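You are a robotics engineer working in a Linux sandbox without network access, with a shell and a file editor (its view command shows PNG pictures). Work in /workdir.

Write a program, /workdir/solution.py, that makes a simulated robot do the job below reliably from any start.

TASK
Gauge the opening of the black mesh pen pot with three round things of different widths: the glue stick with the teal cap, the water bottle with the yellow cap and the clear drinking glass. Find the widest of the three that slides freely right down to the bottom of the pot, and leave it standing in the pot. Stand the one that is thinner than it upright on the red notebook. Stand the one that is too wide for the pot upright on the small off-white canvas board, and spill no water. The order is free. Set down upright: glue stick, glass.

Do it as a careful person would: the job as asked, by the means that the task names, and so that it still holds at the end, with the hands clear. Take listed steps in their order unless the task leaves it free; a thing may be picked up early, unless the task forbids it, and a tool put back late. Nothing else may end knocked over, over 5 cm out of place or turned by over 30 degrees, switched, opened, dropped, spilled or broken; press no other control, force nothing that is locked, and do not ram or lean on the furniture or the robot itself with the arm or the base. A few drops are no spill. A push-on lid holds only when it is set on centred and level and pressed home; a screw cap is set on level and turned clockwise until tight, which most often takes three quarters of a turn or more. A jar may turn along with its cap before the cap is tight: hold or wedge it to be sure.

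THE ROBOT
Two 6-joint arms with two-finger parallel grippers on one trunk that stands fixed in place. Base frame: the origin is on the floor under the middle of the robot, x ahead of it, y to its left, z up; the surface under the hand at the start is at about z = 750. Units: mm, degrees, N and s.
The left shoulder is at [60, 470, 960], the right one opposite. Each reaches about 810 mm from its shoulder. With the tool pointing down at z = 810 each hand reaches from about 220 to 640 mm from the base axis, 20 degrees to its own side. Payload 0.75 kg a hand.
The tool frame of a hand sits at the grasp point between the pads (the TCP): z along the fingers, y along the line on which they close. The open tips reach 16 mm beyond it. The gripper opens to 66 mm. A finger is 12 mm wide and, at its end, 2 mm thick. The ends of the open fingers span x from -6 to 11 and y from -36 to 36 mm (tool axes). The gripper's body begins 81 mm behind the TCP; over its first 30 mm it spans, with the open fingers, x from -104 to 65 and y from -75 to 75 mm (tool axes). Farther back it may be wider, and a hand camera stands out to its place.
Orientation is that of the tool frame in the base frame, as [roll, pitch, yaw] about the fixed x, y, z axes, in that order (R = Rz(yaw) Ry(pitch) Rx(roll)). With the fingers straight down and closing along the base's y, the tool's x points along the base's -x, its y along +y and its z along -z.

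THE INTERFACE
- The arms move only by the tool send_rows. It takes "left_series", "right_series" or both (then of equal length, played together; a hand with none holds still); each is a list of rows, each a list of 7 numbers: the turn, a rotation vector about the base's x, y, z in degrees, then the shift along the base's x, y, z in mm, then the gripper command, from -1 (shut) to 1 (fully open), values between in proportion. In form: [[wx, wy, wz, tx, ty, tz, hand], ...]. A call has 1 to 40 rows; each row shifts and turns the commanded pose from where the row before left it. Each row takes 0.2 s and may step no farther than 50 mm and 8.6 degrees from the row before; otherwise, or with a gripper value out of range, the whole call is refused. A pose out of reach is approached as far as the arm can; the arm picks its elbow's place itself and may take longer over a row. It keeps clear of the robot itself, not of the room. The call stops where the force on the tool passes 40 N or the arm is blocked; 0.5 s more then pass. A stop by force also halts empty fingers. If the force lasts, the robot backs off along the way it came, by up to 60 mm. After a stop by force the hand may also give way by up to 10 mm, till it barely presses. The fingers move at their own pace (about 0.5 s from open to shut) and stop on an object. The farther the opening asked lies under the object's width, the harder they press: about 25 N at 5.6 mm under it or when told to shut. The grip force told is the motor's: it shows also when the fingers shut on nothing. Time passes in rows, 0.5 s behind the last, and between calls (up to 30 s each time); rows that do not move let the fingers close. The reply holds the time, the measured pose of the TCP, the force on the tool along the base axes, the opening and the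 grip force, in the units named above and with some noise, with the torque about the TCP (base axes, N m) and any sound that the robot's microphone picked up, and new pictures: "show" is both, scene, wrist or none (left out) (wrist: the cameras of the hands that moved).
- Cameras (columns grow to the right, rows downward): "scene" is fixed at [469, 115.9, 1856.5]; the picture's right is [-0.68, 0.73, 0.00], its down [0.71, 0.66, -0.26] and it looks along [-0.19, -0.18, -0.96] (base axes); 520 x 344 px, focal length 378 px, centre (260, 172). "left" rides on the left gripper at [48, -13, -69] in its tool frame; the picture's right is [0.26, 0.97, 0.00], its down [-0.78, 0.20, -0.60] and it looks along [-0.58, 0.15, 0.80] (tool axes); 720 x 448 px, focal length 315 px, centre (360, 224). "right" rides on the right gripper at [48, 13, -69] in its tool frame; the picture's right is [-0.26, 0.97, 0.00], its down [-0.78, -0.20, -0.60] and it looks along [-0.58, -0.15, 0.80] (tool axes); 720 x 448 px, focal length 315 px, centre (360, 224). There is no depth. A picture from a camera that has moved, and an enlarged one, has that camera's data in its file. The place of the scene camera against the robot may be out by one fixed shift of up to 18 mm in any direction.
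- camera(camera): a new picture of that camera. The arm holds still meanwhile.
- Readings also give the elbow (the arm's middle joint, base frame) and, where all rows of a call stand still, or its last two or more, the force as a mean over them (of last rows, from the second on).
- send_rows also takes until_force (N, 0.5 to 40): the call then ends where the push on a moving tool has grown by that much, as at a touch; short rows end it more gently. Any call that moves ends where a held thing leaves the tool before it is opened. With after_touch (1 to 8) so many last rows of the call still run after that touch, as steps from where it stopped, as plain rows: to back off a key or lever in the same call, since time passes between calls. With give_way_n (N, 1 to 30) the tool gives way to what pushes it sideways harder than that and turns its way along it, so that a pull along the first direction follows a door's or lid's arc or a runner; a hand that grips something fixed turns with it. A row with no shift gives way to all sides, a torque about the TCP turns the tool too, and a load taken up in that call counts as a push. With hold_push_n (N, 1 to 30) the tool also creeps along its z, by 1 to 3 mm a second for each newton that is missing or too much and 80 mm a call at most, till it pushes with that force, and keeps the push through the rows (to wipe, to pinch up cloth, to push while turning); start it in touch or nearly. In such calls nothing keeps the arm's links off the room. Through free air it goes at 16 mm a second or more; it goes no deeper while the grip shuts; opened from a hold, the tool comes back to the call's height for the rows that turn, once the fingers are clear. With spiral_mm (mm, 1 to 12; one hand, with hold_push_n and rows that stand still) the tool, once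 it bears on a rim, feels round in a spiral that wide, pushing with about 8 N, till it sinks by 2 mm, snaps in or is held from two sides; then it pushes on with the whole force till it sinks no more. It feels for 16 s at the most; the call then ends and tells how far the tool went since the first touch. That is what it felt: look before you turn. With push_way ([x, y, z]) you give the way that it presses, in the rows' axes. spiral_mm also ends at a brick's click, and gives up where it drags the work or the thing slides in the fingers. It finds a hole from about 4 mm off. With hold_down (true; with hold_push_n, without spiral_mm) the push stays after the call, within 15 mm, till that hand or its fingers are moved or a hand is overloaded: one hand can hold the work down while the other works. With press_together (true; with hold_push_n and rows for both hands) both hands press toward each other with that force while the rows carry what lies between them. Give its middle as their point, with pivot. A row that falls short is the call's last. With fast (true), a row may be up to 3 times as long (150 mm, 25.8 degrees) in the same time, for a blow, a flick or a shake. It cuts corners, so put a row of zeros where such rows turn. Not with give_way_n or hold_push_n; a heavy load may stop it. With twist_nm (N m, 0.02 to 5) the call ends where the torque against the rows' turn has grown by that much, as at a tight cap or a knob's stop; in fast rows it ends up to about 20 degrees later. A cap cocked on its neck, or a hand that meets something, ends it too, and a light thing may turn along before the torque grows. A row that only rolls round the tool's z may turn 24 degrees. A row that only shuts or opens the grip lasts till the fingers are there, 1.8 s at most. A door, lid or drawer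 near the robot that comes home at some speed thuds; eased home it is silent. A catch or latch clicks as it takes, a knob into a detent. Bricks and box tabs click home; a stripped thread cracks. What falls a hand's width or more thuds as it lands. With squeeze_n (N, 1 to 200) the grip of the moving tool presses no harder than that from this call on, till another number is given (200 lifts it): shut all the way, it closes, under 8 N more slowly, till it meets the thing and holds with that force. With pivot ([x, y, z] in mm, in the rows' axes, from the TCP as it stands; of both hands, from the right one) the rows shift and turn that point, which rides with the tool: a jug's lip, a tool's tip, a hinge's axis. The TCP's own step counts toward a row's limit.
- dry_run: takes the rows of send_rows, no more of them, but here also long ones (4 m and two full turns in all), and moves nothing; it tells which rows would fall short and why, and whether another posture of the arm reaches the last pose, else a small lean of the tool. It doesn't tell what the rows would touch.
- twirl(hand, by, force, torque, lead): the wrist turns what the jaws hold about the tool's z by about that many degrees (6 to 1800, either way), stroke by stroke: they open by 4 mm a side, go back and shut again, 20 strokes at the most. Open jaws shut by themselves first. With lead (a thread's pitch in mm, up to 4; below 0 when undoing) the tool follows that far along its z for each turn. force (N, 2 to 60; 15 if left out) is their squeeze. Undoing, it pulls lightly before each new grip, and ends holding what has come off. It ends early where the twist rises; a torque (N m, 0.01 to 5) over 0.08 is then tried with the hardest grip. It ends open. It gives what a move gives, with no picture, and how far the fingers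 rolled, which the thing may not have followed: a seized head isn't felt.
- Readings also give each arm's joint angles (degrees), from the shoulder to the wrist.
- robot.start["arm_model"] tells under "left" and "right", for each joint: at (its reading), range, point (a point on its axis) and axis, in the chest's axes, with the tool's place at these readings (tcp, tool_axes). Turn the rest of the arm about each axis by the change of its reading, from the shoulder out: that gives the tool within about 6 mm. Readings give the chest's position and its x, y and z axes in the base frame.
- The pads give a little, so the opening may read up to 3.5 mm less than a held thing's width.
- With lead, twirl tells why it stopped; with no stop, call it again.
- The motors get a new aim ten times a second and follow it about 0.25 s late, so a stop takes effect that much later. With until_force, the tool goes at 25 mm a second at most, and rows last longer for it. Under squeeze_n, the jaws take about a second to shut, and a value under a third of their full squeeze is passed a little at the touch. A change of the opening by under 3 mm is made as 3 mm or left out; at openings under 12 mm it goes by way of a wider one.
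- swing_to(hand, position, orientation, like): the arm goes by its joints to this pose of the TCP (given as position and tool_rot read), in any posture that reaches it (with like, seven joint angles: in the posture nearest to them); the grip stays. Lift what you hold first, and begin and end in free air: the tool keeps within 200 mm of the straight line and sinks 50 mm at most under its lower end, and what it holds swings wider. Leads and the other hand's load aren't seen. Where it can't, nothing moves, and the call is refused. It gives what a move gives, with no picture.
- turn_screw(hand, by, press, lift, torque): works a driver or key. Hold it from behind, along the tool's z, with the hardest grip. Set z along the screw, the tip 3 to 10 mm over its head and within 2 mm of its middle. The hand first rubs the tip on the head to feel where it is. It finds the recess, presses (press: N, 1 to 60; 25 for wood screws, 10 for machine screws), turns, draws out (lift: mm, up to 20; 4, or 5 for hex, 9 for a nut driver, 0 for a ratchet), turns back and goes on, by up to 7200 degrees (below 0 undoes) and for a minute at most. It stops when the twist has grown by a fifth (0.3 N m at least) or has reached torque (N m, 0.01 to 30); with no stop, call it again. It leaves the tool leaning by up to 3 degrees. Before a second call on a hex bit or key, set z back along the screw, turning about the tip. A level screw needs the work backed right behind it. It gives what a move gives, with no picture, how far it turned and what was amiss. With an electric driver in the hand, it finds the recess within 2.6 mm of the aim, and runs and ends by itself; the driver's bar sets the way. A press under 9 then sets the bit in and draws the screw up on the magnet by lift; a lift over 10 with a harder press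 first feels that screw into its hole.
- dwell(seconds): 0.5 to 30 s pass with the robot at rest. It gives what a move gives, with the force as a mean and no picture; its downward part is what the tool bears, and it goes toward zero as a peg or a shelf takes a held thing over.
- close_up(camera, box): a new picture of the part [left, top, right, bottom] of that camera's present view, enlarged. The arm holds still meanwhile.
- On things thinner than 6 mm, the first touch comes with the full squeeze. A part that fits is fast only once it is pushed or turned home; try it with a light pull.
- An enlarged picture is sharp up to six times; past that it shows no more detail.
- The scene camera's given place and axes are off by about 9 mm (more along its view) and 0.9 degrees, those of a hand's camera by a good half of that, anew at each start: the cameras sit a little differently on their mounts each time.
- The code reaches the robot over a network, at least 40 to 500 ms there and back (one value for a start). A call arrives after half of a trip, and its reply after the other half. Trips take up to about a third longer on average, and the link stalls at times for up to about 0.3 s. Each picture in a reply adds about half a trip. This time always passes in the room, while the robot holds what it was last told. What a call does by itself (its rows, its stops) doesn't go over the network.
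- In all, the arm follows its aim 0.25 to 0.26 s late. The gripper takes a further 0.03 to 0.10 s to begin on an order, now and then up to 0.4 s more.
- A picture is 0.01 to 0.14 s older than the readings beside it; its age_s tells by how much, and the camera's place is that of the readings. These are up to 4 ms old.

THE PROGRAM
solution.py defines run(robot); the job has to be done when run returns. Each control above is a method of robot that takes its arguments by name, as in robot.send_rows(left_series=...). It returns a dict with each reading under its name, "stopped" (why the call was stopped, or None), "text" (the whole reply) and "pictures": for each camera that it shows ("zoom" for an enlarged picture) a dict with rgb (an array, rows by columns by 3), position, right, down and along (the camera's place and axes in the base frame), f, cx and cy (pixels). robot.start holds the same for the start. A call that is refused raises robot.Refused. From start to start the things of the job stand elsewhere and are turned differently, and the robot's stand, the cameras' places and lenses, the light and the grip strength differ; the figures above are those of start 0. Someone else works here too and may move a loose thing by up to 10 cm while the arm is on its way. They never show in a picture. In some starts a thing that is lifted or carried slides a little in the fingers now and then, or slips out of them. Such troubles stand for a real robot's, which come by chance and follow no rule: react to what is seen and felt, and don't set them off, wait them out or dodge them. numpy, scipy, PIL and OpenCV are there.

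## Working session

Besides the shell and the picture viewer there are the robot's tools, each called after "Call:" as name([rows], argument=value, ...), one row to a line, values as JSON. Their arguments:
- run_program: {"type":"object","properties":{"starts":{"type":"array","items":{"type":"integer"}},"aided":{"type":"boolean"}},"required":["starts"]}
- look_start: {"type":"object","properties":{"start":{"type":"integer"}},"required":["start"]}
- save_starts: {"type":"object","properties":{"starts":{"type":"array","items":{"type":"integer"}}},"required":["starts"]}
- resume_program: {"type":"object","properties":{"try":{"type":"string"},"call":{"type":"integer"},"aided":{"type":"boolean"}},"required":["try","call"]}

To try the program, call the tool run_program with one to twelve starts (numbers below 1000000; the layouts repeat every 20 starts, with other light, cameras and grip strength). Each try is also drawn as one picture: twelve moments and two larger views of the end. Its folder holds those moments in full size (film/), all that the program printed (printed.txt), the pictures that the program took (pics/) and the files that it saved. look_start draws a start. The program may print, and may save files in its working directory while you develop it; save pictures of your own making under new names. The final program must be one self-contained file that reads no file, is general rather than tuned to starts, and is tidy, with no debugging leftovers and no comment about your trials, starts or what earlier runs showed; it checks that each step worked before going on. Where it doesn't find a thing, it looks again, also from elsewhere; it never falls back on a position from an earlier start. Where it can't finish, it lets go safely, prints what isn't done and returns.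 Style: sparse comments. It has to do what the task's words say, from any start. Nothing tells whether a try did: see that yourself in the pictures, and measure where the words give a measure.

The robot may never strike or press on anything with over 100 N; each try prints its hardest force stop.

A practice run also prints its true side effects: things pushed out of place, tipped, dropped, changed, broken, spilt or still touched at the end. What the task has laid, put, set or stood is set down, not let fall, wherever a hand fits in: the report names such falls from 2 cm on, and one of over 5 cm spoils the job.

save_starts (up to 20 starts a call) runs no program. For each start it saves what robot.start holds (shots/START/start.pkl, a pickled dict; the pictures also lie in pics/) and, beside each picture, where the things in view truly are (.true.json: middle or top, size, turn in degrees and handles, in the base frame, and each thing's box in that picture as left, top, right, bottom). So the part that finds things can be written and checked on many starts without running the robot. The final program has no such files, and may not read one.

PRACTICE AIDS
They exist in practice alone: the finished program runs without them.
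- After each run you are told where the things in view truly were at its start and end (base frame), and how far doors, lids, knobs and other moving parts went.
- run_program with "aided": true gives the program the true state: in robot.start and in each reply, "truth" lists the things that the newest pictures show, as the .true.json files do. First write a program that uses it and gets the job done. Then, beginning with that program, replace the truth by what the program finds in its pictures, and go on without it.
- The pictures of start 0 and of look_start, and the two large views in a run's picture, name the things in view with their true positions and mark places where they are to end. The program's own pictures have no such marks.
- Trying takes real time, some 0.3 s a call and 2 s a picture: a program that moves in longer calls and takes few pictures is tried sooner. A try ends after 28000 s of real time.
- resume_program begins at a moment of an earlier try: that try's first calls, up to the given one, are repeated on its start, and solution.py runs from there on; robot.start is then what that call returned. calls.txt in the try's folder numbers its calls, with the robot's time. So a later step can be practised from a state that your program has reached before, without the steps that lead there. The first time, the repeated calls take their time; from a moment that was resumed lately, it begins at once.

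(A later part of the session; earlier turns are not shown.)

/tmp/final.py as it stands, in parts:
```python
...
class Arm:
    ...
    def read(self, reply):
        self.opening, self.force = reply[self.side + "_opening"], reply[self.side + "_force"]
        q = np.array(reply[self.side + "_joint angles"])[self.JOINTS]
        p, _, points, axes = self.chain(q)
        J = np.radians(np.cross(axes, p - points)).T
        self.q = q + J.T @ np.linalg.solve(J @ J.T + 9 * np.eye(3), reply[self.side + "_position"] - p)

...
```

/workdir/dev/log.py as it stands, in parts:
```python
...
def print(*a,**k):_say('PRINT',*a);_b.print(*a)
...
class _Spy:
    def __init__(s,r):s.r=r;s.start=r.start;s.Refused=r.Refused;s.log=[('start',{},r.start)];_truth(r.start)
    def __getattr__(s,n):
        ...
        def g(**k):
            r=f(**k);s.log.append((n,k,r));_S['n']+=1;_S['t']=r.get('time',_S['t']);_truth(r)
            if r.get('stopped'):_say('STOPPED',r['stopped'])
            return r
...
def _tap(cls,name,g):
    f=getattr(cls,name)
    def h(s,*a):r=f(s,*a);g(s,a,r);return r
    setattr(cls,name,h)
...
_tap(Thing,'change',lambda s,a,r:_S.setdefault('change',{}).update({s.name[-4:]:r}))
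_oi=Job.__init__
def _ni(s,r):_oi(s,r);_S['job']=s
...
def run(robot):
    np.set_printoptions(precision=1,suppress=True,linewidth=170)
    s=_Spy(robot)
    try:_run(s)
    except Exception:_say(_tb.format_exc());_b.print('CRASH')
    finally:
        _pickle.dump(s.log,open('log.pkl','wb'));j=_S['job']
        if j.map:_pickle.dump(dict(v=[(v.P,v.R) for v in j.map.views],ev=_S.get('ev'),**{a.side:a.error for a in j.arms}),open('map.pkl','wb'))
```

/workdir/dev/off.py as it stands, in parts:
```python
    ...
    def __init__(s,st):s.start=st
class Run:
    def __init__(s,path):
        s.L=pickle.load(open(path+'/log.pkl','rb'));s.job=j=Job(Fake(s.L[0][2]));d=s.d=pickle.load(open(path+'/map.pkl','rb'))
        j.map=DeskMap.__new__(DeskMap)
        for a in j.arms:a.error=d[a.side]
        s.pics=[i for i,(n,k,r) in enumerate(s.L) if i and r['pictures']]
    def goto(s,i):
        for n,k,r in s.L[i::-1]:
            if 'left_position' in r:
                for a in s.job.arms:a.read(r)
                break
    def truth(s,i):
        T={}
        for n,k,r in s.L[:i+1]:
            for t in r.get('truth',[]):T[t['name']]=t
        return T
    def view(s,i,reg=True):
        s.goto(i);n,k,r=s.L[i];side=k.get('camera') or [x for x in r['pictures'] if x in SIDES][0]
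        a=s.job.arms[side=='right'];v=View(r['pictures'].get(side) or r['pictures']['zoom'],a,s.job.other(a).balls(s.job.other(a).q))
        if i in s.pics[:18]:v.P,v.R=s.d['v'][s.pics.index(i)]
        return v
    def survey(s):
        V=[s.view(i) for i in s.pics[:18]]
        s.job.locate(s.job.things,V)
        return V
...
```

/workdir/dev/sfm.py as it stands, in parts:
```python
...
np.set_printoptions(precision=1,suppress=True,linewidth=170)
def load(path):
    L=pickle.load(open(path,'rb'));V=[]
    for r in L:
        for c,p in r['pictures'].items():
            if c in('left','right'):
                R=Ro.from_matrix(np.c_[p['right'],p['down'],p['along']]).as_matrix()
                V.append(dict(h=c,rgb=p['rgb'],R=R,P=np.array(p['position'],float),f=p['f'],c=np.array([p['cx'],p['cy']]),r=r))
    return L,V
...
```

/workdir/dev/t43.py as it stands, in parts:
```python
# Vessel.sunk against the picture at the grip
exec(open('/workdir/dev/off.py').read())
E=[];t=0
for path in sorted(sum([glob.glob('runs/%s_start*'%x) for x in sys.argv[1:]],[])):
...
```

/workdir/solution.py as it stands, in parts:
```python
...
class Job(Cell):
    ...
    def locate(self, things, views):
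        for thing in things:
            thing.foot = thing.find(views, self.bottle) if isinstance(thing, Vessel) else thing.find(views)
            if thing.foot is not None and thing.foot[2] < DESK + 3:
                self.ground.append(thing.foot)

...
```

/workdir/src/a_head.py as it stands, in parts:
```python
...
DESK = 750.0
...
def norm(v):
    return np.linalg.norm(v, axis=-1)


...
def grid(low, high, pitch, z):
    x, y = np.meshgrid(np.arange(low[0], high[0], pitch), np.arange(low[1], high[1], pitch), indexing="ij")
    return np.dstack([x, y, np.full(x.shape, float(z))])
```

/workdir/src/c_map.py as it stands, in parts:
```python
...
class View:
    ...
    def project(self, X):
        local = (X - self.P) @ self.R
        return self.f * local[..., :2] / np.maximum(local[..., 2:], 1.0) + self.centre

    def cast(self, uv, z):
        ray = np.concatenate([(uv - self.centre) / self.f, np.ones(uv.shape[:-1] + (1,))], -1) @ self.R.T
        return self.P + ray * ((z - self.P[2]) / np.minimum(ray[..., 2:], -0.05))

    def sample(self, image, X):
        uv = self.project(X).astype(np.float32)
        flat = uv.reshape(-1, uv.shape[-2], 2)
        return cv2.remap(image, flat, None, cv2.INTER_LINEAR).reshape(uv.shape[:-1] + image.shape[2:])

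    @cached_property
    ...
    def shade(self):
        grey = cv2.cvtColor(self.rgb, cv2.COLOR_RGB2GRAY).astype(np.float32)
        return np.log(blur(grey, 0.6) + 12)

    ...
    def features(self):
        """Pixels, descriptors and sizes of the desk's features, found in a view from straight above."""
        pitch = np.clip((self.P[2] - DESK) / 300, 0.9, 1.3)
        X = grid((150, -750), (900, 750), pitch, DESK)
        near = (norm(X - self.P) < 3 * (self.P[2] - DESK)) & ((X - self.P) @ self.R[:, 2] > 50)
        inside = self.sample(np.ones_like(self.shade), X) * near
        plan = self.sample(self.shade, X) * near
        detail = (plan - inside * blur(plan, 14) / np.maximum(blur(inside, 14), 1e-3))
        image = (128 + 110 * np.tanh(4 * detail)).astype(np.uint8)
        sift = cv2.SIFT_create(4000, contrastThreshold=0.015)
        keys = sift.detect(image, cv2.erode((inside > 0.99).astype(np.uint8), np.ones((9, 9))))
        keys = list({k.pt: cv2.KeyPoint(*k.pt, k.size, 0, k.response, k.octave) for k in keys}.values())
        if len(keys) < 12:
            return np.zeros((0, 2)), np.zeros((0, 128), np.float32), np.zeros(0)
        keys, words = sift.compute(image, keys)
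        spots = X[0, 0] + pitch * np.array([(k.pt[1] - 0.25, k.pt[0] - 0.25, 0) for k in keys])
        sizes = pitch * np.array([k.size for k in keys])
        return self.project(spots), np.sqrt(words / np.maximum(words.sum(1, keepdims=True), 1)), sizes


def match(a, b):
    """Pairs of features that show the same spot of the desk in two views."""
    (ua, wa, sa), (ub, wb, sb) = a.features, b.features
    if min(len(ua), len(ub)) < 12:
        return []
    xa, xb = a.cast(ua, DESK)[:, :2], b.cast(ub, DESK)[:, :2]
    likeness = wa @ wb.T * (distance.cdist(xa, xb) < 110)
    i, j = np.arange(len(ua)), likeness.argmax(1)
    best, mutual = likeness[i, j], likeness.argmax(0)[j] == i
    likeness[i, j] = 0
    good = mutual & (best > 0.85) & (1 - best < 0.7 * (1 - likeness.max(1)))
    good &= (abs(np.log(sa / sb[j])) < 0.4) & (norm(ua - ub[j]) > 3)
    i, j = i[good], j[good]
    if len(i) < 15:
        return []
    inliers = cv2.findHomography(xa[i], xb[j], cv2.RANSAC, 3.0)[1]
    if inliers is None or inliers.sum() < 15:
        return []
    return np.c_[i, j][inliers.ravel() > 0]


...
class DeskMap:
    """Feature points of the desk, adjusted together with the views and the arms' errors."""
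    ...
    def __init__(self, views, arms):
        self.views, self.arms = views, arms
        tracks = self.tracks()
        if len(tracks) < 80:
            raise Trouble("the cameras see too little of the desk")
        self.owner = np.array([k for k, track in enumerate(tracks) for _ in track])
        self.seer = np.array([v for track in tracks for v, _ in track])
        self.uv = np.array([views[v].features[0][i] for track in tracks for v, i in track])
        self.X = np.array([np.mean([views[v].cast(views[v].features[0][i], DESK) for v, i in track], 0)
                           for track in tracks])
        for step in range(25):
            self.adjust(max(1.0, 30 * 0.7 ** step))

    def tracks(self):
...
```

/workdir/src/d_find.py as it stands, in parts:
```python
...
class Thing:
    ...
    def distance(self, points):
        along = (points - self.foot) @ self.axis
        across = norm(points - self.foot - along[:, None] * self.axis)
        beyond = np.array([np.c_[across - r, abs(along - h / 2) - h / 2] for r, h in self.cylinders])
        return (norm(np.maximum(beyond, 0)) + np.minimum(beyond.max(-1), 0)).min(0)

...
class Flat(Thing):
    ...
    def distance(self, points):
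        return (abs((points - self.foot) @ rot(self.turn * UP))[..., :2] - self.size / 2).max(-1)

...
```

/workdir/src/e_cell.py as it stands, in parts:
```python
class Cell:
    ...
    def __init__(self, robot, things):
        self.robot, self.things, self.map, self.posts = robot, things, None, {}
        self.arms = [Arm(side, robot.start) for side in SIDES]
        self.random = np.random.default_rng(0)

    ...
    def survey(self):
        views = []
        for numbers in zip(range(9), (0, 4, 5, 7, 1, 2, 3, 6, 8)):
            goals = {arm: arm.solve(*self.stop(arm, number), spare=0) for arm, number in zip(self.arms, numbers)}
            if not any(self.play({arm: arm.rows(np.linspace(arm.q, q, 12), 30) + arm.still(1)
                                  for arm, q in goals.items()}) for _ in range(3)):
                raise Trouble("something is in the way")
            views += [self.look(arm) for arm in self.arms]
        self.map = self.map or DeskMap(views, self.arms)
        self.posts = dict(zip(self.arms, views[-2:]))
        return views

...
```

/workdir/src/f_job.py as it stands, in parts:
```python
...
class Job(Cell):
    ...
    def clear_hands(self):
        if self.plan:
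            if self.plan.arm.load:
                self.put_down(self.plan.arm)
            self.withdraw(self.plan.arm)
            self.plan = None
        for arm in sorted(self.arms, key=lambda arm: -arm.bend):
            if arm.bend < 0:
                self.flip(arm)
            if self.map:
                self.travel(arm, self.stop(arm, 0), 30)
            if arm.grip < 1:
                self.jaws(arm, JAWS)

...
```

Call:
run_program(starts=[5007,5008,5009,5010,5011,5012,5013,5014,5015,5016,5017,5019])

```text
start 5007: the program ran to its end; ended at 625 s after 245 calls; force stops 0; side effects: none; picture: runs/033_start5007/film.png
truly, at the start (base frame, mm): glue stick middle [533.0, 98.0, 798.0], turned -71.0 degrees; notebook middle [379.0, 387.0, 756.0], turned 100.0 degrees; water bottle middle [494.0, -101.0, 856.0], turned 12.0 degrees; pen pot middle [415.0, -2.0, 799.0], turned -99.0 degrees; brush water glass middle [445.0, -217.0, 796.0], turned 11.0 degrees; small canvas board middle [386.0, -408.0, 751.0], turned -157.0 degrees; lid middle [494.0, -101.0, 960.0], turned 12.0 degrees; lamp shade middle [684.0, -58.0, 1272.0], turned to -0.0 degrees (shut -50.0, open 50.0)
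truly, at the end (base frame, mm): glue stick middle [380.0, 385.0, 811.0], turned -50.0 degrees; notebook middle [379.0, 387.0, 756.0], turned 100.0 degrees; water bottle middle [413.0, -2.0, 860.0], turned 24.0 degrees; pen pot middle [415.0, -2.0, 799.0], turned -99.0 degrees; brush water glass middle [382.0, -403.0, 799.0], turned -10.0 degrees; small canvas board middle [386.0, -408.0, 751.0], turned -157.0 degrees; lid middle [413.0, -2.0, 964.0], turned 24.0 degrees; art brush middle [565.0, 300.0, 755.0], turned -91.0 degrees; white eraser middle [580.0, -355.0, 756.0], turned -65.0 degrees; art brush middle [605.0, 300.0, 755.0], turned -88.0 degrees; green soft lead pencil middle [545.0, -500.0, 754.0], turned 86.0 degrees; lamp shade middle [684.0, -58.0, 1272.0], turned to -0.0 degrees (shut -50.0, open 50.0)
truly, parts that move: lamp shade turns from -50 (shut) to 50 (open) degrees: -0 at the start, -0 to -0 on the way, -0 at the end; watercolour box lid turns from 0 (shut) to 115 (open) degrees: 115 at the start, 115 to 115 on the way, 115 at the end

start 5008: the program ran to its end; ended at 597 s after 263 calls; force stops 0; side effects: none; picture: runs/033_start5008/film.png
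truly, at the start (base frame, mm): glue stick middle [370.0, 64.0, 798.0], turned -143.0 degrees; notebook middle [348.0, 368.0, 756.0], turned -110.0 degrees; water bottle middle [309.0, -26.0, 856.0], turned 0.0 degrees; pen pot middle [415.0, 185.0, 799.0], turned 3.0 degrees; brush water glass middle [292.0, -124.0, 796.0], turned -117.0 degrees; small canvas board middle [373.0, -422.0, 751.0], turned 52.0 degrees; lid middle [309.0, -26.0, 960.0], turned 0.0 degrees; clear ruler middle [615.0, -71.0, 764.0], turned 92.0 degrees; short yellow pencil middle [626.0, -51.0, 768.0], turned 71.0 degrees; white eraser middle [580.0, -305.0, 756.0], turned -65.0 degrees; drawing of the hut middle [655.0, -50.0, 763.0], its own corners [[760.0, -198.0, 763.0], [760.0, 99.0, 763.0], [550.0, 98.0, 763.0], [550.0, -199.0, 763.0]], 100% lying open; green writing pad middle [660.0, -52.0, 761.0], turned 93.0 degrees; lamp shade middle [684.0, -8.0, 1272.0], turned to -0.0 degrees (shut -50.0, open 50.0); blue lap board middle [668.0, -51.0, 755.0], turned 91.0 degrees; art brush middle [565.0, 350.0, 755.0], turned -91.0 degrees
truly, at the end (base frame, mm): glue stick middle [346.0, 365.0, 811.0], turned -112.0 degrees; notebook middle [348.0, 368.0, 756.0], turned -110.0 degrees; water bottle middle [411.0, 186.0, 860.0], turned 26.0 degrees; pen pot middle [413.0, 185.0, 799.0], turned 4.0 degrees; brush water glass middle [375.0, -419.0, 799.0], turned -165.0 degrees; small canvas board middle [373.0, -422.0, 751.0], turned 52.0 degrees; lid middle [411.0, 186.0, 964.0], turned 26.0 degrees; art brush middle [565.0, 350.0, 755.0], turned -91.0 degrees; white eraser middle [580.0, -305.0, 756.0], turned -65.0 degrees; green soft lead pencil middle [545.0, -450.0, 754.0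], turned 86.0 degrees; art brush middle [605.0, 350.0, 755.0], turned -88.0 degrees
truly, parts that move: lamp shade turns from -50 (shut) to 50 (open) degrees: -0 at the start, -0 to -0 on the way, -0 at the end; watercolour box lid turns from 0 (shut) to 115 (open) degrees: 115 at the start, 115 to 115 on the way, 115 at the end; lamp switch slides from 0 (shut) to 3 (open) mm: -0 at the start, -0 to -0 on the way, -0 at the end; lamp arm turns from -25 (shut) to 45 (open) degrees: -0 at the start, -0 to -0 on the way, -0 at the end; shavings drawer slides from 0 (shut) to 50 (open) mm: 0 at the start, 0 to 0 on the way, 0 at the end

start 5009: the program ran to its end; ended at 597 s after 256 calls; force stops 0; side effects: none; picture: runs/033_start5009/film.png
truly, at the start (base frame, mm): glue stick middle [499.0, 117.0, 798.0], turned -86.0 degrees; notebook middle [374.0, 341.0, 756.0], turned -160.0 degrees; water bottle middle [379.0, 4.0, 856.0], turned 118.0 degrees; pen pot middle [411.0, 120.0, 799.0], turned 40.0 degrees; brush water glass middle [316.0, -211.0, 796.0], turned 29.0 degrees; small canvas board middle [346.0, -417.0, 751.0], turned 103.0 degrees; lid middle [379.0, 4.0, 960.0], turned 118.0 degrees; art brush middle [565.0, 350.0, 755.0], turned -91.0 degrees; art brush middle [605.0, 350.0, 755.0], turned -88.0 degrees; short yellow pencil middle [626.0, -51.0, 768.0], turned 71.0 degrees; clear ruler middle [615.0, -71.0, 764.0], turned 92.0 degrees
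truly, at the end (base frame, mm): glue stick middle [375.0, 339.0, 811.0], turned -69.0 degrees; notebook middle [374.0, 341.0, 756.0], turned -160.0 degrees; water bottle middle [410.0, 120.0, 860.0], turned 127.0 degrees; pen pot middle [411.0, 120.0, 799.0], turned 40.0 degrees; brush water glass middle [345.0, -417.0, 799.0], turned -11.0 degrees; small canvas board middle [346.0, -417.0, 751.0], turned 103.0 degrees; lid middle [410.0, 120.0, 964.0], turned 127.0 degrees; art brush middle [565.0, 350.0, 755.0], turned -91.0 degrees; white eraser middle [580.0, -305.0, 756.0], turned -65.0 degrees; green soft lead pencil middle [545.0, -450.0, 754.0], turned 86.0 degrees; art brush middle [605.0, 350.0, 755.0], turned -88.0 degrees
truly, parts that move: watercolour box lid turns from 0 (shut) to 115 (open) degrees: 115 at the start, 115 to 115 on the way, 115 at the end; shavings drawer slides from 0 (shut) to 50 (open) mm: 0 at the start, 0 to 0 on the way, 0 at the end; lamp switch slides from 0 (shut) to 3 (open) mm: -0 at the start, -0 to -0 on the way, -0 at the end; lamp shade turns from -50 (shut) to 50 (open) degrees: -0 at the start, -0 to -0 on the way, -0 at the end; lamp arm turns from -25 (shut) to 45 (open) degrees: -0 at the start, -0 to -0 on the way, -0 at the end

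start 5010: the program ran to its end; ended at 604 s after 249 calls; force stops 0; side effects: none; picture: runs/033_start5010/film.png
truly, at the start (base frame, mm): glue stick middle [442.0, 101.0, 798.0], turned -86.0 degrees; notebook middle [364.0, 286.0, 756.0], turned -133.0 degrees; water bottle middle [409.0, -251.0, 856.0], turned -50.0 degrees; pen pot middle [342.0, -30.0, 799.0], turned -162.0 degrees; brush water glass middle [294.0, -228.0, 796.0], turned 154.0 degrees; small canvas board middle [321.0, -422.0, 751.0], turned 158.0 degrees; lid middle [409.0, -251.0, 960.0], turned -50.0 degrees; white eraser middle [580.0, -355.0, 756.0], turned -65.0 degrees; art brush middle [565.0, 300.0, 755.0], turned -91.0 degrees; green soft lead pencil middle [545.0, -500.0, 754.0], turned 86.0 degrees; short yellow pencil middle [626.0, -101.0, 768.0], turned 71.0 degrees; art brush middle [605.0, 300.0, 755.0], turned -88.0 degrees; clear ruler middle [615.0, -121.0, 764.0], turned 92.0 degrees
truly, at the end (base frame, mm): glue stick middle [367.0, 280.0, 811.0], turned -75.0 degrees; notebook middle [364.0, 286.0, 756.0], turned -133.0 degrees; water bottle middle [344.0, -30.0, 860.0], turned -23.0 degrees; pen pot middle [342.0, -30.0, 799.0], turned -162.0 degrees; brush water glass middle [327.0, -424.0, 799.0], turned 112.0 degrees; small canvas board middle [321.0, -422.0, 751.0], turned 158.0 degrees; lid middle [344.0, -30.0, 964.0], turned -23.0 degrees; art brush middle [565.0, 300.0, 755.0], turned -91.0 degrees; white eraser middle [580.0, -355.0, 756.0], turned -65.0 degrees; art brush middle [605.0, 300.0, 755.0], turned -88.0 degrees; green soft lead pencil middle [545.0, -500.0, 754.0], turned 86.0 degrees
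truly, parts that move: watercolour box lid turns from 0 (shut) to 115 (open) degrees: 115 at the start, 115 to 115 on the way, 115 at the end; lamp shade turns from -50 (shut) to 50 (open) degrees: -0 at the start, -0 to -0 on the way, -0 at the end; right table drawer slides from 0 (shut) to 320 (open) mm: 0 at the start, 0 to 0 on the way, 0 at the end

start 5011: the simulator could not run this start; take another

start 5012: the program ran to its end; ended at 595 s after 257 calls; force stops 0; side effects: none; picture: runs/033_start5012/film.png
truly, at the start (base frame, mm): glue stick middle [337.0, 85.0, 798.0], turned -58.0 degrees; notebook middle [407.0, 369.0, 756.0], turned 20.0 degrees; water bottle middle [475.0, -235.0, 856.0], turned -136.0 degrees; pen pot middle [423.0, -5.0, 799.0], turned -29.0 degrees; brush water glass middle [328.0, -229.0, 796.0], turned 40.0 degrees; small canvas board middle [396.0, -378.0, 751.0], turned -131.0 degrees; lid middle [475.0, -235.0, 960.0], turned -136.0 degrees; art brush middle [565.0, 300.0, 755.0], turned -91.0 degrees; art brush middle [605.0, 300.0, 755.0], turned -88.0 degrees; short yellow pencil middle [626.0, -101.0, 768.0], turned 71.0 degrees; clear ruler middle [615.0, -121.0, 764.0], turned 92.0 degrees
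truly, at the end (base frame, mm): glue stick middle [411.0, 370.0, 811.0], turned -19.0 degrees; notebook middle [407.0, 369.0, 756.0], turned 20.0 degrees; water bottle middle [421.0, -5.0, 860.0], turned -115.0 degrees; pen pot middle [424.0, -3.0, 799.0], turned -25.0 degrees; brush water glass middle [397.0, -377.0, 799.0], turned 15.0 degrees; small canvas board middle [396.0, -378.0, 751.0], turned -131.0 degrees; lid middle [421.0, -5.0, 964.0], turned -115.0 degrees; art brush middle [565.0, 300.0, 755.0], turned -91.0 degrees; white eraser middle [580.0, -355.0, 756.0], turned -65.0 degrees; art brush middle [605.0, 300.0, 755.0], turned -88.0 degrees; green soft lead pencil middle [545.0, -500.0, 754.0], turned 86.0 degrees
truly, parts that move: watercolour box lid turns from 0 (shut) to 115 (open) degrees: 115 at the start, 115 to 115 on the way, 115 at the end; lamp shade turns from -50 (shut) to 50 (open) degrees: -0 at the start, -0 to -0 on the way, -0 at the end

start 5013: the program ran to its end; ended at 620 s after 256 calls; force stops 0; side effects: none; picture: runs/033_start5013/film.png
truly, at the start (base frame, mm): glue stick middle [377.0, 129.0, 798.0], turned -98.0 degrees; notebook middle [365.0, 348.0, 756.0], turned 67.0 degrees; water bottle middle [427.0, -131.0, 856.0], turned -20.0 degrees; pen pot middle [475.0, 61.0, 799.0], turned -18.0 degrees; brush water glass middle [326.0, -80.0, 796.0], turned -76.0 degrees; small canvas board middle [431.0, -445.0, 751.0], turned -161.0 degrees; lid middle [427.0, -131.0, 960.0], turned -20.0 degrees; white eraser middle [580.0, -305.0, 756.0], turned -65.0 degrees; clear ruler middle [615.0, -71.0, 764.0], turned 92.0 degrees; lamp shade middle [684.0, -8.0, 1272.0], turned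 to -0.0 degrees (shut -50.0, open 50.0)
truly, at the end (base frame, mm): glue stick middle [368.0, 350.0, 811.0], turned -72.0 degrees; notebook middle [365.0, 348.0, 756.0], turned 67.0 degrees; water bottle middle [475.0, 60.0, 860.0], turned -13.0 degrees; pen pot middle [475.0, 61.0, 799.0], turned -18.0 degrees; brush water glass middle [430.0, -443.0, 799.0], turned -126.0 degrees; small canvas board middle [431.0, -445.0, 751.0], turned -161.0 degrees; lid middle [475.0, 60.0, 964.0], turned -13.0 degrees; art brush middle [565.0, 350.0, 755.0], turned -91.0 degrees; white eraser middle [580.0, -305.0, 756.0], turned -65.0 degrees; green soft lead pencil middle [545.0, -450.0, 754.0], turned 86.0 degrees; art brush middle [605.0, 350.0, 755.0], turned -88.0 degrees
truly, parts that move: lamp shade turns from -50 (shut) to 50 (open) degrees: -0 at the start, -0 to -0 on the way, -0 at the end; watercolour box lid turns from 0 (shut) to 115 (open) degrees: 115 at the start, 115 to 115 on the way, 115 at the end; lamp arm turns from -25 (shut) to 45 (open) degrees: -0 at the start, -0 to -0 on the way, -0 at the end; shavings drawer slides from 0 (shut) to 50 (open) mm: 0 at the start, 0 to 0 on the way, 0 at the end; sharpener crank turns from 0 (shut) to 360 (open) degrees: 0 at the start, 0 to 0 on the way, 0 at the end

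start 5014: the program ran to its end; ended at 610 s after 258 calls; force stops 0; side effects: none; picture: runs/033_start5014/film.png
truly, at the start (base frame, mm): glue stick middle [350.0, 85.0, 798.0], turned 138.0 degrees; notebook middle [484.0, 283.0, 756.0], turned -92.0 degrees; water bottle middle [515.0, -156.0, 856.0], turned -178.0 degrees; pen pot middle [471.0, 27.0, 799.0], turned 15.0 degrees; brush water glass middle [428.0, -102.0, 796.0], turned -93.0 degrees; small canvas board middle [467.0, -439.0, 751.0], turned 126.0 degrees; lid middle [515.0, -156.0, 960.0], turned -178.0 degrees
truly, at the end (base frame, mm): glue stick middle [483.0, 280.0, 811.0], turned 166.0 degrees; notebook middle [484.0, 283.0, 756.0], turned -92.0 degrees; water bottle middle [470.0, 27.0, 860.0], turned -164.0 degrees; pen pot middle [471.0, 27.0, 799.0], turned 15.0 degrees; brush water glass middle [473.0, -436.0, 799.0], turned -125.0 degrees; small canvas board middle [467.0, -439.0, 751.0], turned 126.0 degrees; lid middle [470.0, 27.0, 964.0], turned -164.0 degrees; art brush middle [615.0, 350.0, 755.0], turned -91.0 degrees; green soft lead pencil middle [595.0, -450.0, 754.0], turned 86.0 degrees; white eraser middle [630.0, -305.0, 756.0], turned -65.0 degrees; art brush middle [655.0, 350.0, 755.0], turned -88.0 degrees
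truly, parts that move: lamp shade turns from -50 (shut) to 50 (open) degrees: -0 at the start, -0 to -0 on the way, -0 at the end; watercolour box lid turns from 0 (shut) to 115 (open) degrees: 115 at the start, 115 to 115 on the way, 115 at the end

start 5015: the program did not end by itself; ended at 392 s after 187 calls; force stops 0; side effects: water bottle is still touched; water bottle/cap is still touched; picture: runs/033_start5015/film.png
truly, at the start (base frame, mm): glue stick middle [529.0, 125.0, 798.0], turned 124.0 degrees; notebook middle [441.0, 451.0, 756.0], turned 122.0 degrees; water bottle middle [425.0, -25.0, 856.0], turned -64.0 degrees; pen pot middle [371.0, 106.0, 799.0], turned -70.0 degrees; brush water glass middle [377.0, -164.0, 796.0], turned 104.0 degrees; small canvas board middle [459.0, -337.0, 751.0], turned 61.0 degrees; lid middle [425.0, -25.0, 960.0], turned -64.0 degrees; clear ruler middle [665.0, -21.0, 764.0], turned 92.0 degrees; white eraser middle [630.0, -255.0, 756.0], turned -65.0 degrees; short yellow pencil middle [676.0, -1.0, 768.0], turned 71.0 degrees
truly, at the end (base frame, mm): glue stick middle [444.0, 450.0, 811.0], turned 151.0 degrees; notebook middle [441.0, 451.0, 756.0], turned 122.0 degrees; water bottle middle [411.0, 16.0, 983.0], turned -61.0 degrees; pen pot middle [371.0, 106.0, 799.0], turned -70.0 degrees; brush water glass middle [458.0, -335.0, 799.0], turned 80.0 degrees; small canvas board middle [459.0, -337.0, 751.0], turned 61.0 degrees; lid middle [410.0, 19.0, 1087.0], turned -61.0 degrees; lamp shade middle [734.0, 42.0, 1272.0], turned to -0.0 degrees (shut -50.0, open 50.0); clear ruler middle [665.0, -21.0, 764.0], turned 92.0 degrees; short yellow pencil middle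 [676.0, -1.0, 768.0], turned 71.0 degrees; green soft lead pencil middle [595.0, -400.0, 754.0], turned 86.0 degrees; drawing of the hut middle [705.0, 0.0, 763.0], its own corners [[810.0, -149.0, 763.0], [810.0, 148.0, 763.0], [600.0, 148.0, 763.0], [600.0, -149.0, 763.0]], 100% lying open; white eraser middle [630.0, -255.0, 756.0], turned -65.0 degrees; green writing pad middle [710.0, -3.0, 761.0], turned 93.0 degrees; blue lap board middle [718.0, -1.0, 755.0], turned 91.0 degrees
truly, parts that move: watercolour box lid turns from 0 (shut) to 115 (open) degrees: 115 at the start, 115 to 115 on the way, 115 at the end; shavings drawer slides from 0 (shut) to 50 (open) mm: 0 at the start, 0 to 0 on the way, 0 at the end; lamp switch slides from 0 (shut) to 3 (open) mm: -0 at the start, -0 to -0 on the way, -0 at the end; lamp shade turns from -50 (shut) to 50 (open) degrees: -0 at the start, -0 to -0 on the way, -0 at the end

start 5016: the program did not end by itself; ended at 519 s after 241 calls; force stops 0; side effects: none; picture: runs/033_start5016/film.png
truly, at the start (base frame, mm): glue stick middle [568.0, 78.0, 798.0], turned 70.0 degrees; notebook middle [402.0, 271.0, 756.0], turned -30.0 degrees; water bottle middle [422.0, -90.0, 856.0], turned 86.0 degrees; pen pot middle [413.0, 55.0, 799.0], turned -155.0 degrees; brush water glass middle [425.0, -279.0, 796.0], turned -11.0 degrees; small canvas board middle [396.0, -430.0, 751.0], turned -32.0 degrees; lid middle [422.0, -90.0, 960.0], turned 86.0 degrees
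truly, at the end (base frame, mm): glue stick middle [401.0, 268.0, 811.0], turned 76.0 degrees; notebook middle [402.0, 271.0, 756.0], turned -30.0 degrees; water bottle middle [412.0, 54.0, 860.0], turned 95.0 degrees; pen pot middle [413.0, 55.0, 799.0], turned -155.0 degrees; brush water glass middle [392.0, -427.0, 799.0], turned -24.0 degrees; small canvas board middle [396.0, -430.0, 751.0], turned -32.0 degrees; lid middle [412.0, 54.0, 964.0], turned 95.0 degrees; short yellow pencil middle [676.0, -101.0, 768.0], turned 71.0 degrees; clear ruler middle [665.0, -121.0, 764.0], turned 92.0 degrees; lamp shade middle [734.0, -58.0, 1272.0], turned to -0.0 degrees (shut -50.0, open 50.0)
truly, parts that move: lamp shade turns from -50 (shut) to 50 (open) degrees: -0 at the start, -0 to -0 on the way, -0 at the end; watercolour box lid turns from 0 (shut) to 115 (open) degrees: 115 at the start, 115 to 115 on the way, 115 at the end

start 5017: the program ran to its end; ended at 599 s after 253 calls; force stops 0; side effects: none; picture: runs/033_start5017/film.png
truly, at the start (base frame, mm): glue stick middle [333.0, 31.0, 798.0], turned -16.0 degrees; notebook middle [356.0, 333.0, 756.0], turned 19.0 degrees; water bottle middle [454.0, -52.0, 856.0], turned 43.0 degrees; pen pot middle [467.0, 112.0, 799.0], turned -62.0 degrees; brush water glass middle [317.0, -70.0, 796.0], turned -112.0 degrees; small canvas board middle [410.0, -349.0, 751.0], turned -172.0 degrees; lid middle [454.0, -52.0, 960.0], turned 43.0 degrees; art brush middle [565.0, 350.0, 755.0], turned -91.0 degrees; art brush middle [605.0, 350.0, 755.0], turned -88.0 degrees; clear ruler middle [615.0, -71.0, 764.0], turned 92.0 degrees; white eraser middle [580.0, -305.0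, 756.0], turned -65.0 degrees; short yellow pencil middle [626.0, -51.0, 768.0], turned 71.0 degrees; drawing of the hut middle [655.0, -50.0, 763.0], its own corners [[760.0, -199.0, 763.0], [760.0, 98.0, 763.0], [550.0, 98.0, 763.0], [550.0, -199.0, 763.0]], 100% lying open; green writing pad middle [660.0, -52.0, 761.0], turned 93.0 degrees
truly, at the end (base frame, mm): glue stick middle [362.0, 330.0, 811.0], turned 18.0 degrees; notebook middle [356.0, 333.0, 756.0], turned 19.0 degrees; water bottle middle [466.0, 110.0, 860.0], turned 54.0 degrees; pen pot middle [467.0, 112.0, 799.0], turned -62.0 degrees; brush water glass middle [410.0, -349.0, 799.0], turned -144.0 degrees; small canvas board middle [410.0, -349.0, 751.0], turned -172.0 degrees; lid middle [466.0, 110.0, 964.0], turned 54.0 degrees; art brush middle [565.0, 350.0, 755.0], turned -91.0 degrees; white eraser middle [580.0, -305.0, 756.0], turned -65.0 degrees; green soft lead pencil middle [545.0, -450.0, 754.0], turned 86.0 degrees; art brush middle [605.0, 350.0, 755.0], turned -88.0 degrees
truly, parts that move: lamp shade turns from -50 (shut) to 50 (open) degrees: -0 at the start, -0 to -0 on the way, -0 at the end; watercolour box lid turns from 0 (shut) to 115 (open) degrees: 115 at the start, 115 to 115 on the way, 115 at the end; lamp switch slides from 0 (shut) to 3 (open) mm: -0 at the start, -0 to -0 on the way, -0 at the end; lamp arm turns from -25 (shut) to 45 (open) degrees: -0 at the start, -0 to -0 on the way, -0 at the end

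start 5019: the program ran to its end; ended at 567 s after 251 calls; force stops 0; side effects: none; picture: runs/033_start5019/film.png
truly, at the start (base frame, mm): glue stick middle [353.0, 119.0, 798.0], turned -142.0 degrees; notebook middle [370.0, 269.0, 756.0], turned 71.0 degrees; water bottle middle [391.0, -114.0, 856.0], turned 177.0 degrees; pen pot middle [420.0, 33.0, 799.0], turned -178.0 degrees; brush water glass middle [462.0, -246.0, 796.0], turned -122.0 degrees; small canvas board middle [309.0, -319.0, 751.0], turned -102.0 degrees; lid middle [391.0, -114.0, 960.0], turned 177.0 degrees; art brush middle [565.0, 300.0, 755.0], turned -91.0 degrees; art brush middle [605.0, 300.0, 755.0], turned -88.0 degrees; clear ruler middle [615.0, -121.0, 764.0], turned 92.0 degrees; short yellow pencil middle [626.0, -101.0, 768.0], turned 71.0 degrees
truly, at the end (base frame, mm): glue stick middle [377.0, 270.0, 811.0], turned -125.0 degrees; notebook middle [370.0, 269.0, 756.0], turned 71.0 degrees; water bottle middle [421.0, 34.0, 860.0], turned -176.0 degrees; pen pot middle [420.0, 33.0, 799.0], turned -178.0 degrees; brush water glass middle [313.0, -318.0, 799.0], turned -119.0 degrees; small canvas board middle [309.0, -319.0, 751.0], turned -102.0 degrees; lid middle [421.0, 34.0, 964.0], turned -176.0 degrees; art brush middle [565.0, 300.0, 755.0], turned -91.0 degrees; white eraser middle [580.0, -355.0, 756.0], turned -65.0 degrees; art brush middle [605.0, 300.0, 755.0], turned -88.0 degrees; green soft lead pencil middle [545.0, -500.0, 754.0], turned 86.0 degrees; left table drawer middle [465.0, 330.0, 647.0], slid to 0.0 (shut 0.0, open 320.0)
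truly, parts that move: left table drawer slides from 0 (shut) to 320 (open) mm: 0 at the start, 0 to 0 on the way, 0 at the end; watercolour box lid turns from 0 (shut) to 115 (open) degrees: 115 at the start, 115 to 115 on the way, 115 at the end; lamp shade turns from -50 (shut) to 50 (open) degrees: -0 at the start, -0 to -0 on the way, -0 at the end
```

```bash
cd /workdir; for s in 5011 5015 5016 5017; do echo == $s; ls -la runs/033_start$s | head -12; tail -5 runs/033_start$s/printed.txt; tail -3 runs/033_start$s/calls.txt | cut -c1-200; tail -3 runs/033_start$s/out.txt | cut -c1-200; done 2>&1; free -m; cat /sys/fs/cgroup/memory.max /sys/fs/cgroup/memory.peak /sys/fs/cgroup/memory.events 2>/dev/null; dmesg 2>/dev/null | tail -5
```

```text
== 5011
total 88
drwxr-xr-x  4 agent agent  4096 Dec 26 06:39 .
drwxr-xr-x 95 agent agent  4096 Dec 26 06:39 ..
drwxr-xr-x  2 agent agent  4096 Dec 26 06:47 .link
-rw-r--r--  1 agent agent  2248 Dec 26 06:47 out.txt
drwxr-xr-x  2 agent agent  4096 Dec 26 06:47 pics
-rw-r--r--  1 agent agent     0 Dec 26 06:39 printed.txt
-rw-r--r--  1 agent agent 66477 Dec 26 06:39 solution.py
tail: cannot open 'runs/033_start5011/calls.txt' for reading: No such file or directory
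 229 c87     locate ->  stick [531.4 175.8 750.8] ottle [367.5  21.7 750. ] glass [ 366.2 -257.1  750. ] n pot [407.2 178.9 750. ] ebook [435. 436. 750.] board [ 403. -388.  750.]
   TRUE 
 229 c87    relocate left (glass) -> False 
== 5015
total 1636
drwxr-xr-x  4 agent agent    4096 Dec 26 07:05 .
drwxr-xr-x 95 agent agent    4096 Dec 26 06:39 ..
-rw-r--r--  1 agent agent    3683 Jan  1  1970 calls.txt
drwxr-xr-x  2 agent agent    4096 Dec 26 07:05 film
-rw-r--r--  1 agent agent 1567378 Jan  1  1970 film.png
-rw-r--r--  1 agent agent    5032 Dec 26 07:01 out.txt
drwxr-xr-x  2 agent agent   12288 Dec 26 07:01 pics
-rw-r--r--  1 agent agent       0 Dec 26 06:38 printed.txt
-rw-r--r--  1 agent agent   66477 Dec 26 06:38 solution.py
185 388.5 s send_rows
186 388.9 s camera
187 392.3 s send_rows
 379 c182  pick water bottle left grasp ->  
 384 c184   check_hold left -> False o 25.2 foot [420.2 -17.5 794. ] slid -1
 388 c186   check_hold left -> False o 25.2 foot [425.  -25.2 874.1] slid -1
== 5016
total 1600
drwxr-xr-x  4 agent agent    4096 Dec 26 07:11 .
drwxr-xr-x 95 agent agent    4096 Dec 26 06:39 ..
-rw-r--r--  1 agent agent    4823 Jan  1  1970 calls.txt
drwxr-xr-x  2 agent agent    4096 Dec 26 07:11 film
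-rw-r--r--  1 agent agent 1525641 Jan  1  1970 film.png
-rw-r--r--  1 agent agent    5766 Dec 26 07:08 out.txt
drwxr-xr-x  2 agent agent   12288 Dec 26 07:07 pics
-rw-r--r--  1 agent agent       0 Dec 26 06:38 printed.txt
-rw-r--r--  1 agent agent   66477 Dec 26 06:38 solution.py
239 511.1 s send_rows
240 513.8 s send_rows
241 518.9 s send_rows
 504 c237  lower right [409.5  53.6 754. ]  -> -0.4 
 511 c239  release right ->  
 511 c239 deliver plan(water bottle 29 right cost 0.0 > pen pot) ->  
== 5017
total 117936
drwxr-xr-x  4 agent agent      4096 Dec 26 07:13 .
drwxr-xr-x 95 agent agent      4096 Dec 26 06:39 ..
-rw-r--r--  1 agent agent      5054 Jan  1  1970 calls.txt
drwxr-xr-x  2 agent agent      4096 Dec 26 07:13 film
-rw-r--r--  1 agent agent   1581751 Jan  1  1970 film.png
-rw-r--r--  1 agent agent 119058128 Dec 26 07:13 log.pkl
-rw-r--r--  1 agent agent      5500 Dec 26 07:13 map.pkl
-rw-r--r--  1 agent agent      6047 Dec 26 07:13 out.txt
drwxr-xr-x  2 agent agent     12288 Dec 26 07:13 pics
-rw-r--r--  1 agent agent         0 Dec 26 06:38 printed.txt
-rw-r--r--  1 agent agent     66477 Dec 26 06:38 solution.py
251 598.2 s send_rows
252 598.4 s camera
253 598.8 s camera
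 528 c221 deliver plan(glass 35 right cost 0.0 > canvas board) ->  
 598 c253 locate ->  stick [360.5 328.3 764. ] ottle [464.9 108.7 754.5] glass [ 408. -354.  750.] n pot [465. 112. 750.] ebook [359. 332. 750.] board [ 407. -352.  750.]
   TRUE 
               total        used        free      shared  buff/cache   available
Mem:            3984         390        2763          13        1077        3594
Swap:              0           0           0
```

```bash
cd /workdir && python3 - <<'EOF'
def sub(p,a,b):
    s=open(p).read();assert s.count(a)==1,(p,a,s.count(a));open(p,'w').write(s.replace(a,b))
sub('src/a_head.py','    return np.linalg.norm(v, axis=-1)','    return np.sqrt(np.einsum("...i,...i", v, v))')
sub('src/c_map.py','''        uv = self.project(X).astype(np.float32)
        flat = uv.reshape(-1, uv.shape[-2], 2)
        return cv2.remap(image, flat, None, cv2.INTER_LINEAR).reshape(uv.shape[:-1] + image.shape[2:])
''','''        parts = np.array_split(X.reshape(-1, X.shape[-2], 3), X.size // 100000 + 1)
        values = [cv2.remap(image, self.project(part).astype(np.float32), None, cv2.INTER_LINEAR) for part in parts]
        return np.concatenate(values).reshape(X.shape[:-1])
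''')
sub('src/c_map.py','''        X = grid((150, -750), (900, 750), pitch, DESK)
        near''','''        corners = self.cast(np.array(list(product(*((0, size) for size in self.shade.shape[::-1])))), DESK)[:, :2]
        X = grid(np.maximum(corners.min(0), (150, -750)), np.minimum(corners.max(0), (900, 750)), pitch, DESK)
        near''')
sub('src/c_map.py','''    likeness = wa @ wb.T * (distance.cdist(xa, xb) < 110)
    i, j = np.arange(len(ua)), likeness.argmax(1)
    best, mutual = likeness[i, j], likeness.argmax(0)[j] == i
''','''    likeness = wa @ wb.T
    for rows, spots in zip(np.array_split(likeness, 12), np.array_split(xa, 12)):
        rows *= distance.cdist(spots, xb, "sqeuclidean") < 110 ** 2
    i, j = np.arange(len(ua)), likeness.argmax(1)
    best = likeness[i, j]
    mutual = likeness.max(0)[j] == best
''')
sub('src/e_cell.py','self.robot, self.things, self.map, self.posts = robot, things, None, {}','self.robot, self.things, self.calibrated, self.posts = robot, things, False, {}')
sub('src/e_cell.py','''        self.map = self.map or DeskMap(views, self.arms)
        self.posts = dict(zip(self.arms, views[-2:]))
''','''        if not self.calibrated:
            DeskMap(views, self.arms).fit()
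        self.calibrated, self.posts = True, dict(zip(self.arms, views[-2:]))
''')
sub('src/c_map.py','''                           for track in tracks])
        for step in range(25):''','''                           for track in tracks])

    def fit(self):
        for step in range(25):''')
sub('src/f_job.py','            if self.map:','            if self.calibrated:')
sub('dev/log.py',"if j.map:_pickle.dump(dict(v=[(v.P,v.R) for v in j.map.views],","if j.calibrated:_pickle.dump(dict(v=_S['v'],")
sub('dev/log.py',"_oi=Job.__init__","_tap(DeskMap,'fit',lambda s,a,r:_S.update(v=[(v.P,v.R) for v in s.views]))\n_oi=Job.__init__")
sub('dev/log.py',"s.log=[('start',{},r.start)];","s.log=open('log.pkl','wb');_pickle.dump(('start',{},r.start),s.log);")
sub('dev/log.py',"s.log.append((n,k,r));","_pickle.dump((n,k,r),s.log);")
sub('dev/log.py',"_pickle.dump(s.log,open('log.pkl','wb'));j=","s.log.close();j=")
sub('dev/off.py',"class Run:\n","def load(path):\n    f=open(path+'/log.pkl','rb');L=[]\n    while f.peek(1):L.append(pickle.load(f))\n    return L[0] if len(L)==1 else L\nclass Run:\n")
sub('dev/off.py',"s.L=pickle.load(open(path+'/log.pkl','rb'));","s.L=load(path);")
sub('dev/off.py',"j.map=DeskMap.__new__(DeskMap)","j.calibrated=True")
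sub('dev/replay.py',"    for i,x in enumerate(pickle.load(open(path+'/log.pkl','rb'))):","    exec(open('/workdir/dev/off.py').read())\n    for i,x in enumerate(load(path)):")
EOF
grep -n "\.sample(" src/*.py | grep -v "shade\|clear" ; python3 dev/replay.py runs/033_start5017
```

```text
src/d_find.py:130:        return np.mean(view.sample(tint, X - outward) - view.sample(tint, X + outward), 1)
src/d_find.py:222:            A, B = shown * before.sample(a, band), shown * after.sample(b, moved)
src/d_find.py:242:            votes, cover = votes + shown * (2 * view.sample(colour_mask(view, self.colour), X) - 1), cover + shown
base 92
diverged at 126
View.features    peak  330 extra  136 cpu   7.2 n 18
DeskMap.tracks   peak  330 extra  199 cpu  19.7 n 1
DeskMap.adjust   peak  250 extra    1 cpu   5.4 n 25
Capped.find      peak  251 extra    1 cpu   2.5 n 4
Vessel.find      peak  316 extra   76 cpu   4.5 n 4
Flat.find        peak  287 extra    1 cpu   1.1 n 4
Job.gauge        peak  241 extra    0 cpu   1.0 n 1
Job.choose       peak  287 extra    0 cpu  26.1 n 2
Cell.route       peak  287 extra    0 cpu   0.4 n 8
Job.confirm      peak  287 extra    0 cpu   0.2 n 4
Capped.sunk      peak  287 extra    0 cpu   0.1 n 11
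end 287 cpu 63
```

```bash
cd /workdir && cat > dev/t44.py <<'EOF'
# calibrate anew from logged surveys and compare with the truth
exec(open('/workdir/dev/off.py').read())
N={'glue stick':'glue stick','water bottle':'water bottle','glass':'brush water glass','pen pot':'pen pot'}
for path in sys.argv[1:]:
    r=Run(path);j=r.job;r.survey();T=r.truth(r.pics[17]);err=lambda:np.array([(t.foot-T[N[t.name]]['centre'])[:2] for t in j.things[:4]]).ravel()
    old=err();e0=[a.error for a in j.arms]
    for a in j.arms:a.error=a.error*0
    r.d['v']=[];pics=r.pics;r.pics=[];V=[r.view(i) for i in pics[:18]];m=DeskMap(V,j.arms);m.fit();j.locate(j.things,V)
    print(path[5:],len(m.X),old,'\n   new',err(),'%.1f'%max(abs(a.error-e).max() for a,e in zip(j.arms,e0)))
EOF
(python3 dev/t44.py runs/030_start14[0-2] > /tmp/a.txt & python3 dev/t44.py runs/030_start14[346] >/tmp/b.txt; wait); cat /tmp/a.txt /tmp/b.txt; cat src/*.py dev/log.py > solution.py; (setsid nohup bash -c 'while true; do echo $(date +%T) $(free -m | awk "/Mem/{print \$3,\$7}") $(pgrep -c python); sleep 5; done' > /tmp/mem.txt 2>&1 &)
```

```text
030_start140 1232 [ 3.7 -3.   3.4 -3.5  2.1 -3.1  2.2 -2.9] 
   new [ 4.2 -3.5  3.6 -4.1  2.1 -4.   3.  -3. ] 0.2
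030_start141 1397 [-4.3 -3.  -4.7 -2.3 -6.8 -1.9 -6.  -2.2] 
   new [-3.8 -2.7 -4.3 -2.4 -5.9 -2.1 -5.1 -2.2] 0.6
030_start142 1040 [ 4.  -5.6  0.4 -6.  -1.7 -7.7  3.7 -5. ] 
   new [ 4.4 -5.2  0.6 -5.6 -0.9 -7.   4.6 -5. ] 0.5
030_start143 1478 [-4.2 -1.1 -3.9 -0.9 -4.  -1.  -4.1 -0.3] 
   new [-3.8 -1.  -3.6 -0.9 -3.9 -1.1 -4.  -0.9] 0.3
030_start144 1001 [2.2 5.2 3.6 5.5 3.3 5.1 1.9 6. ] 
   new [2.9 5.5 4.1 5.5 4.3 5.1 2.8 6.8] 0.3
030_start146 1965 [-7.1  2.5 -6.2  2.2 -6.1  1.2 -8.6  2.1] 
   new [-7.4  2.5 -6.5  2.1 -6.2  1.2 -8.7  2.1] 0.2
```

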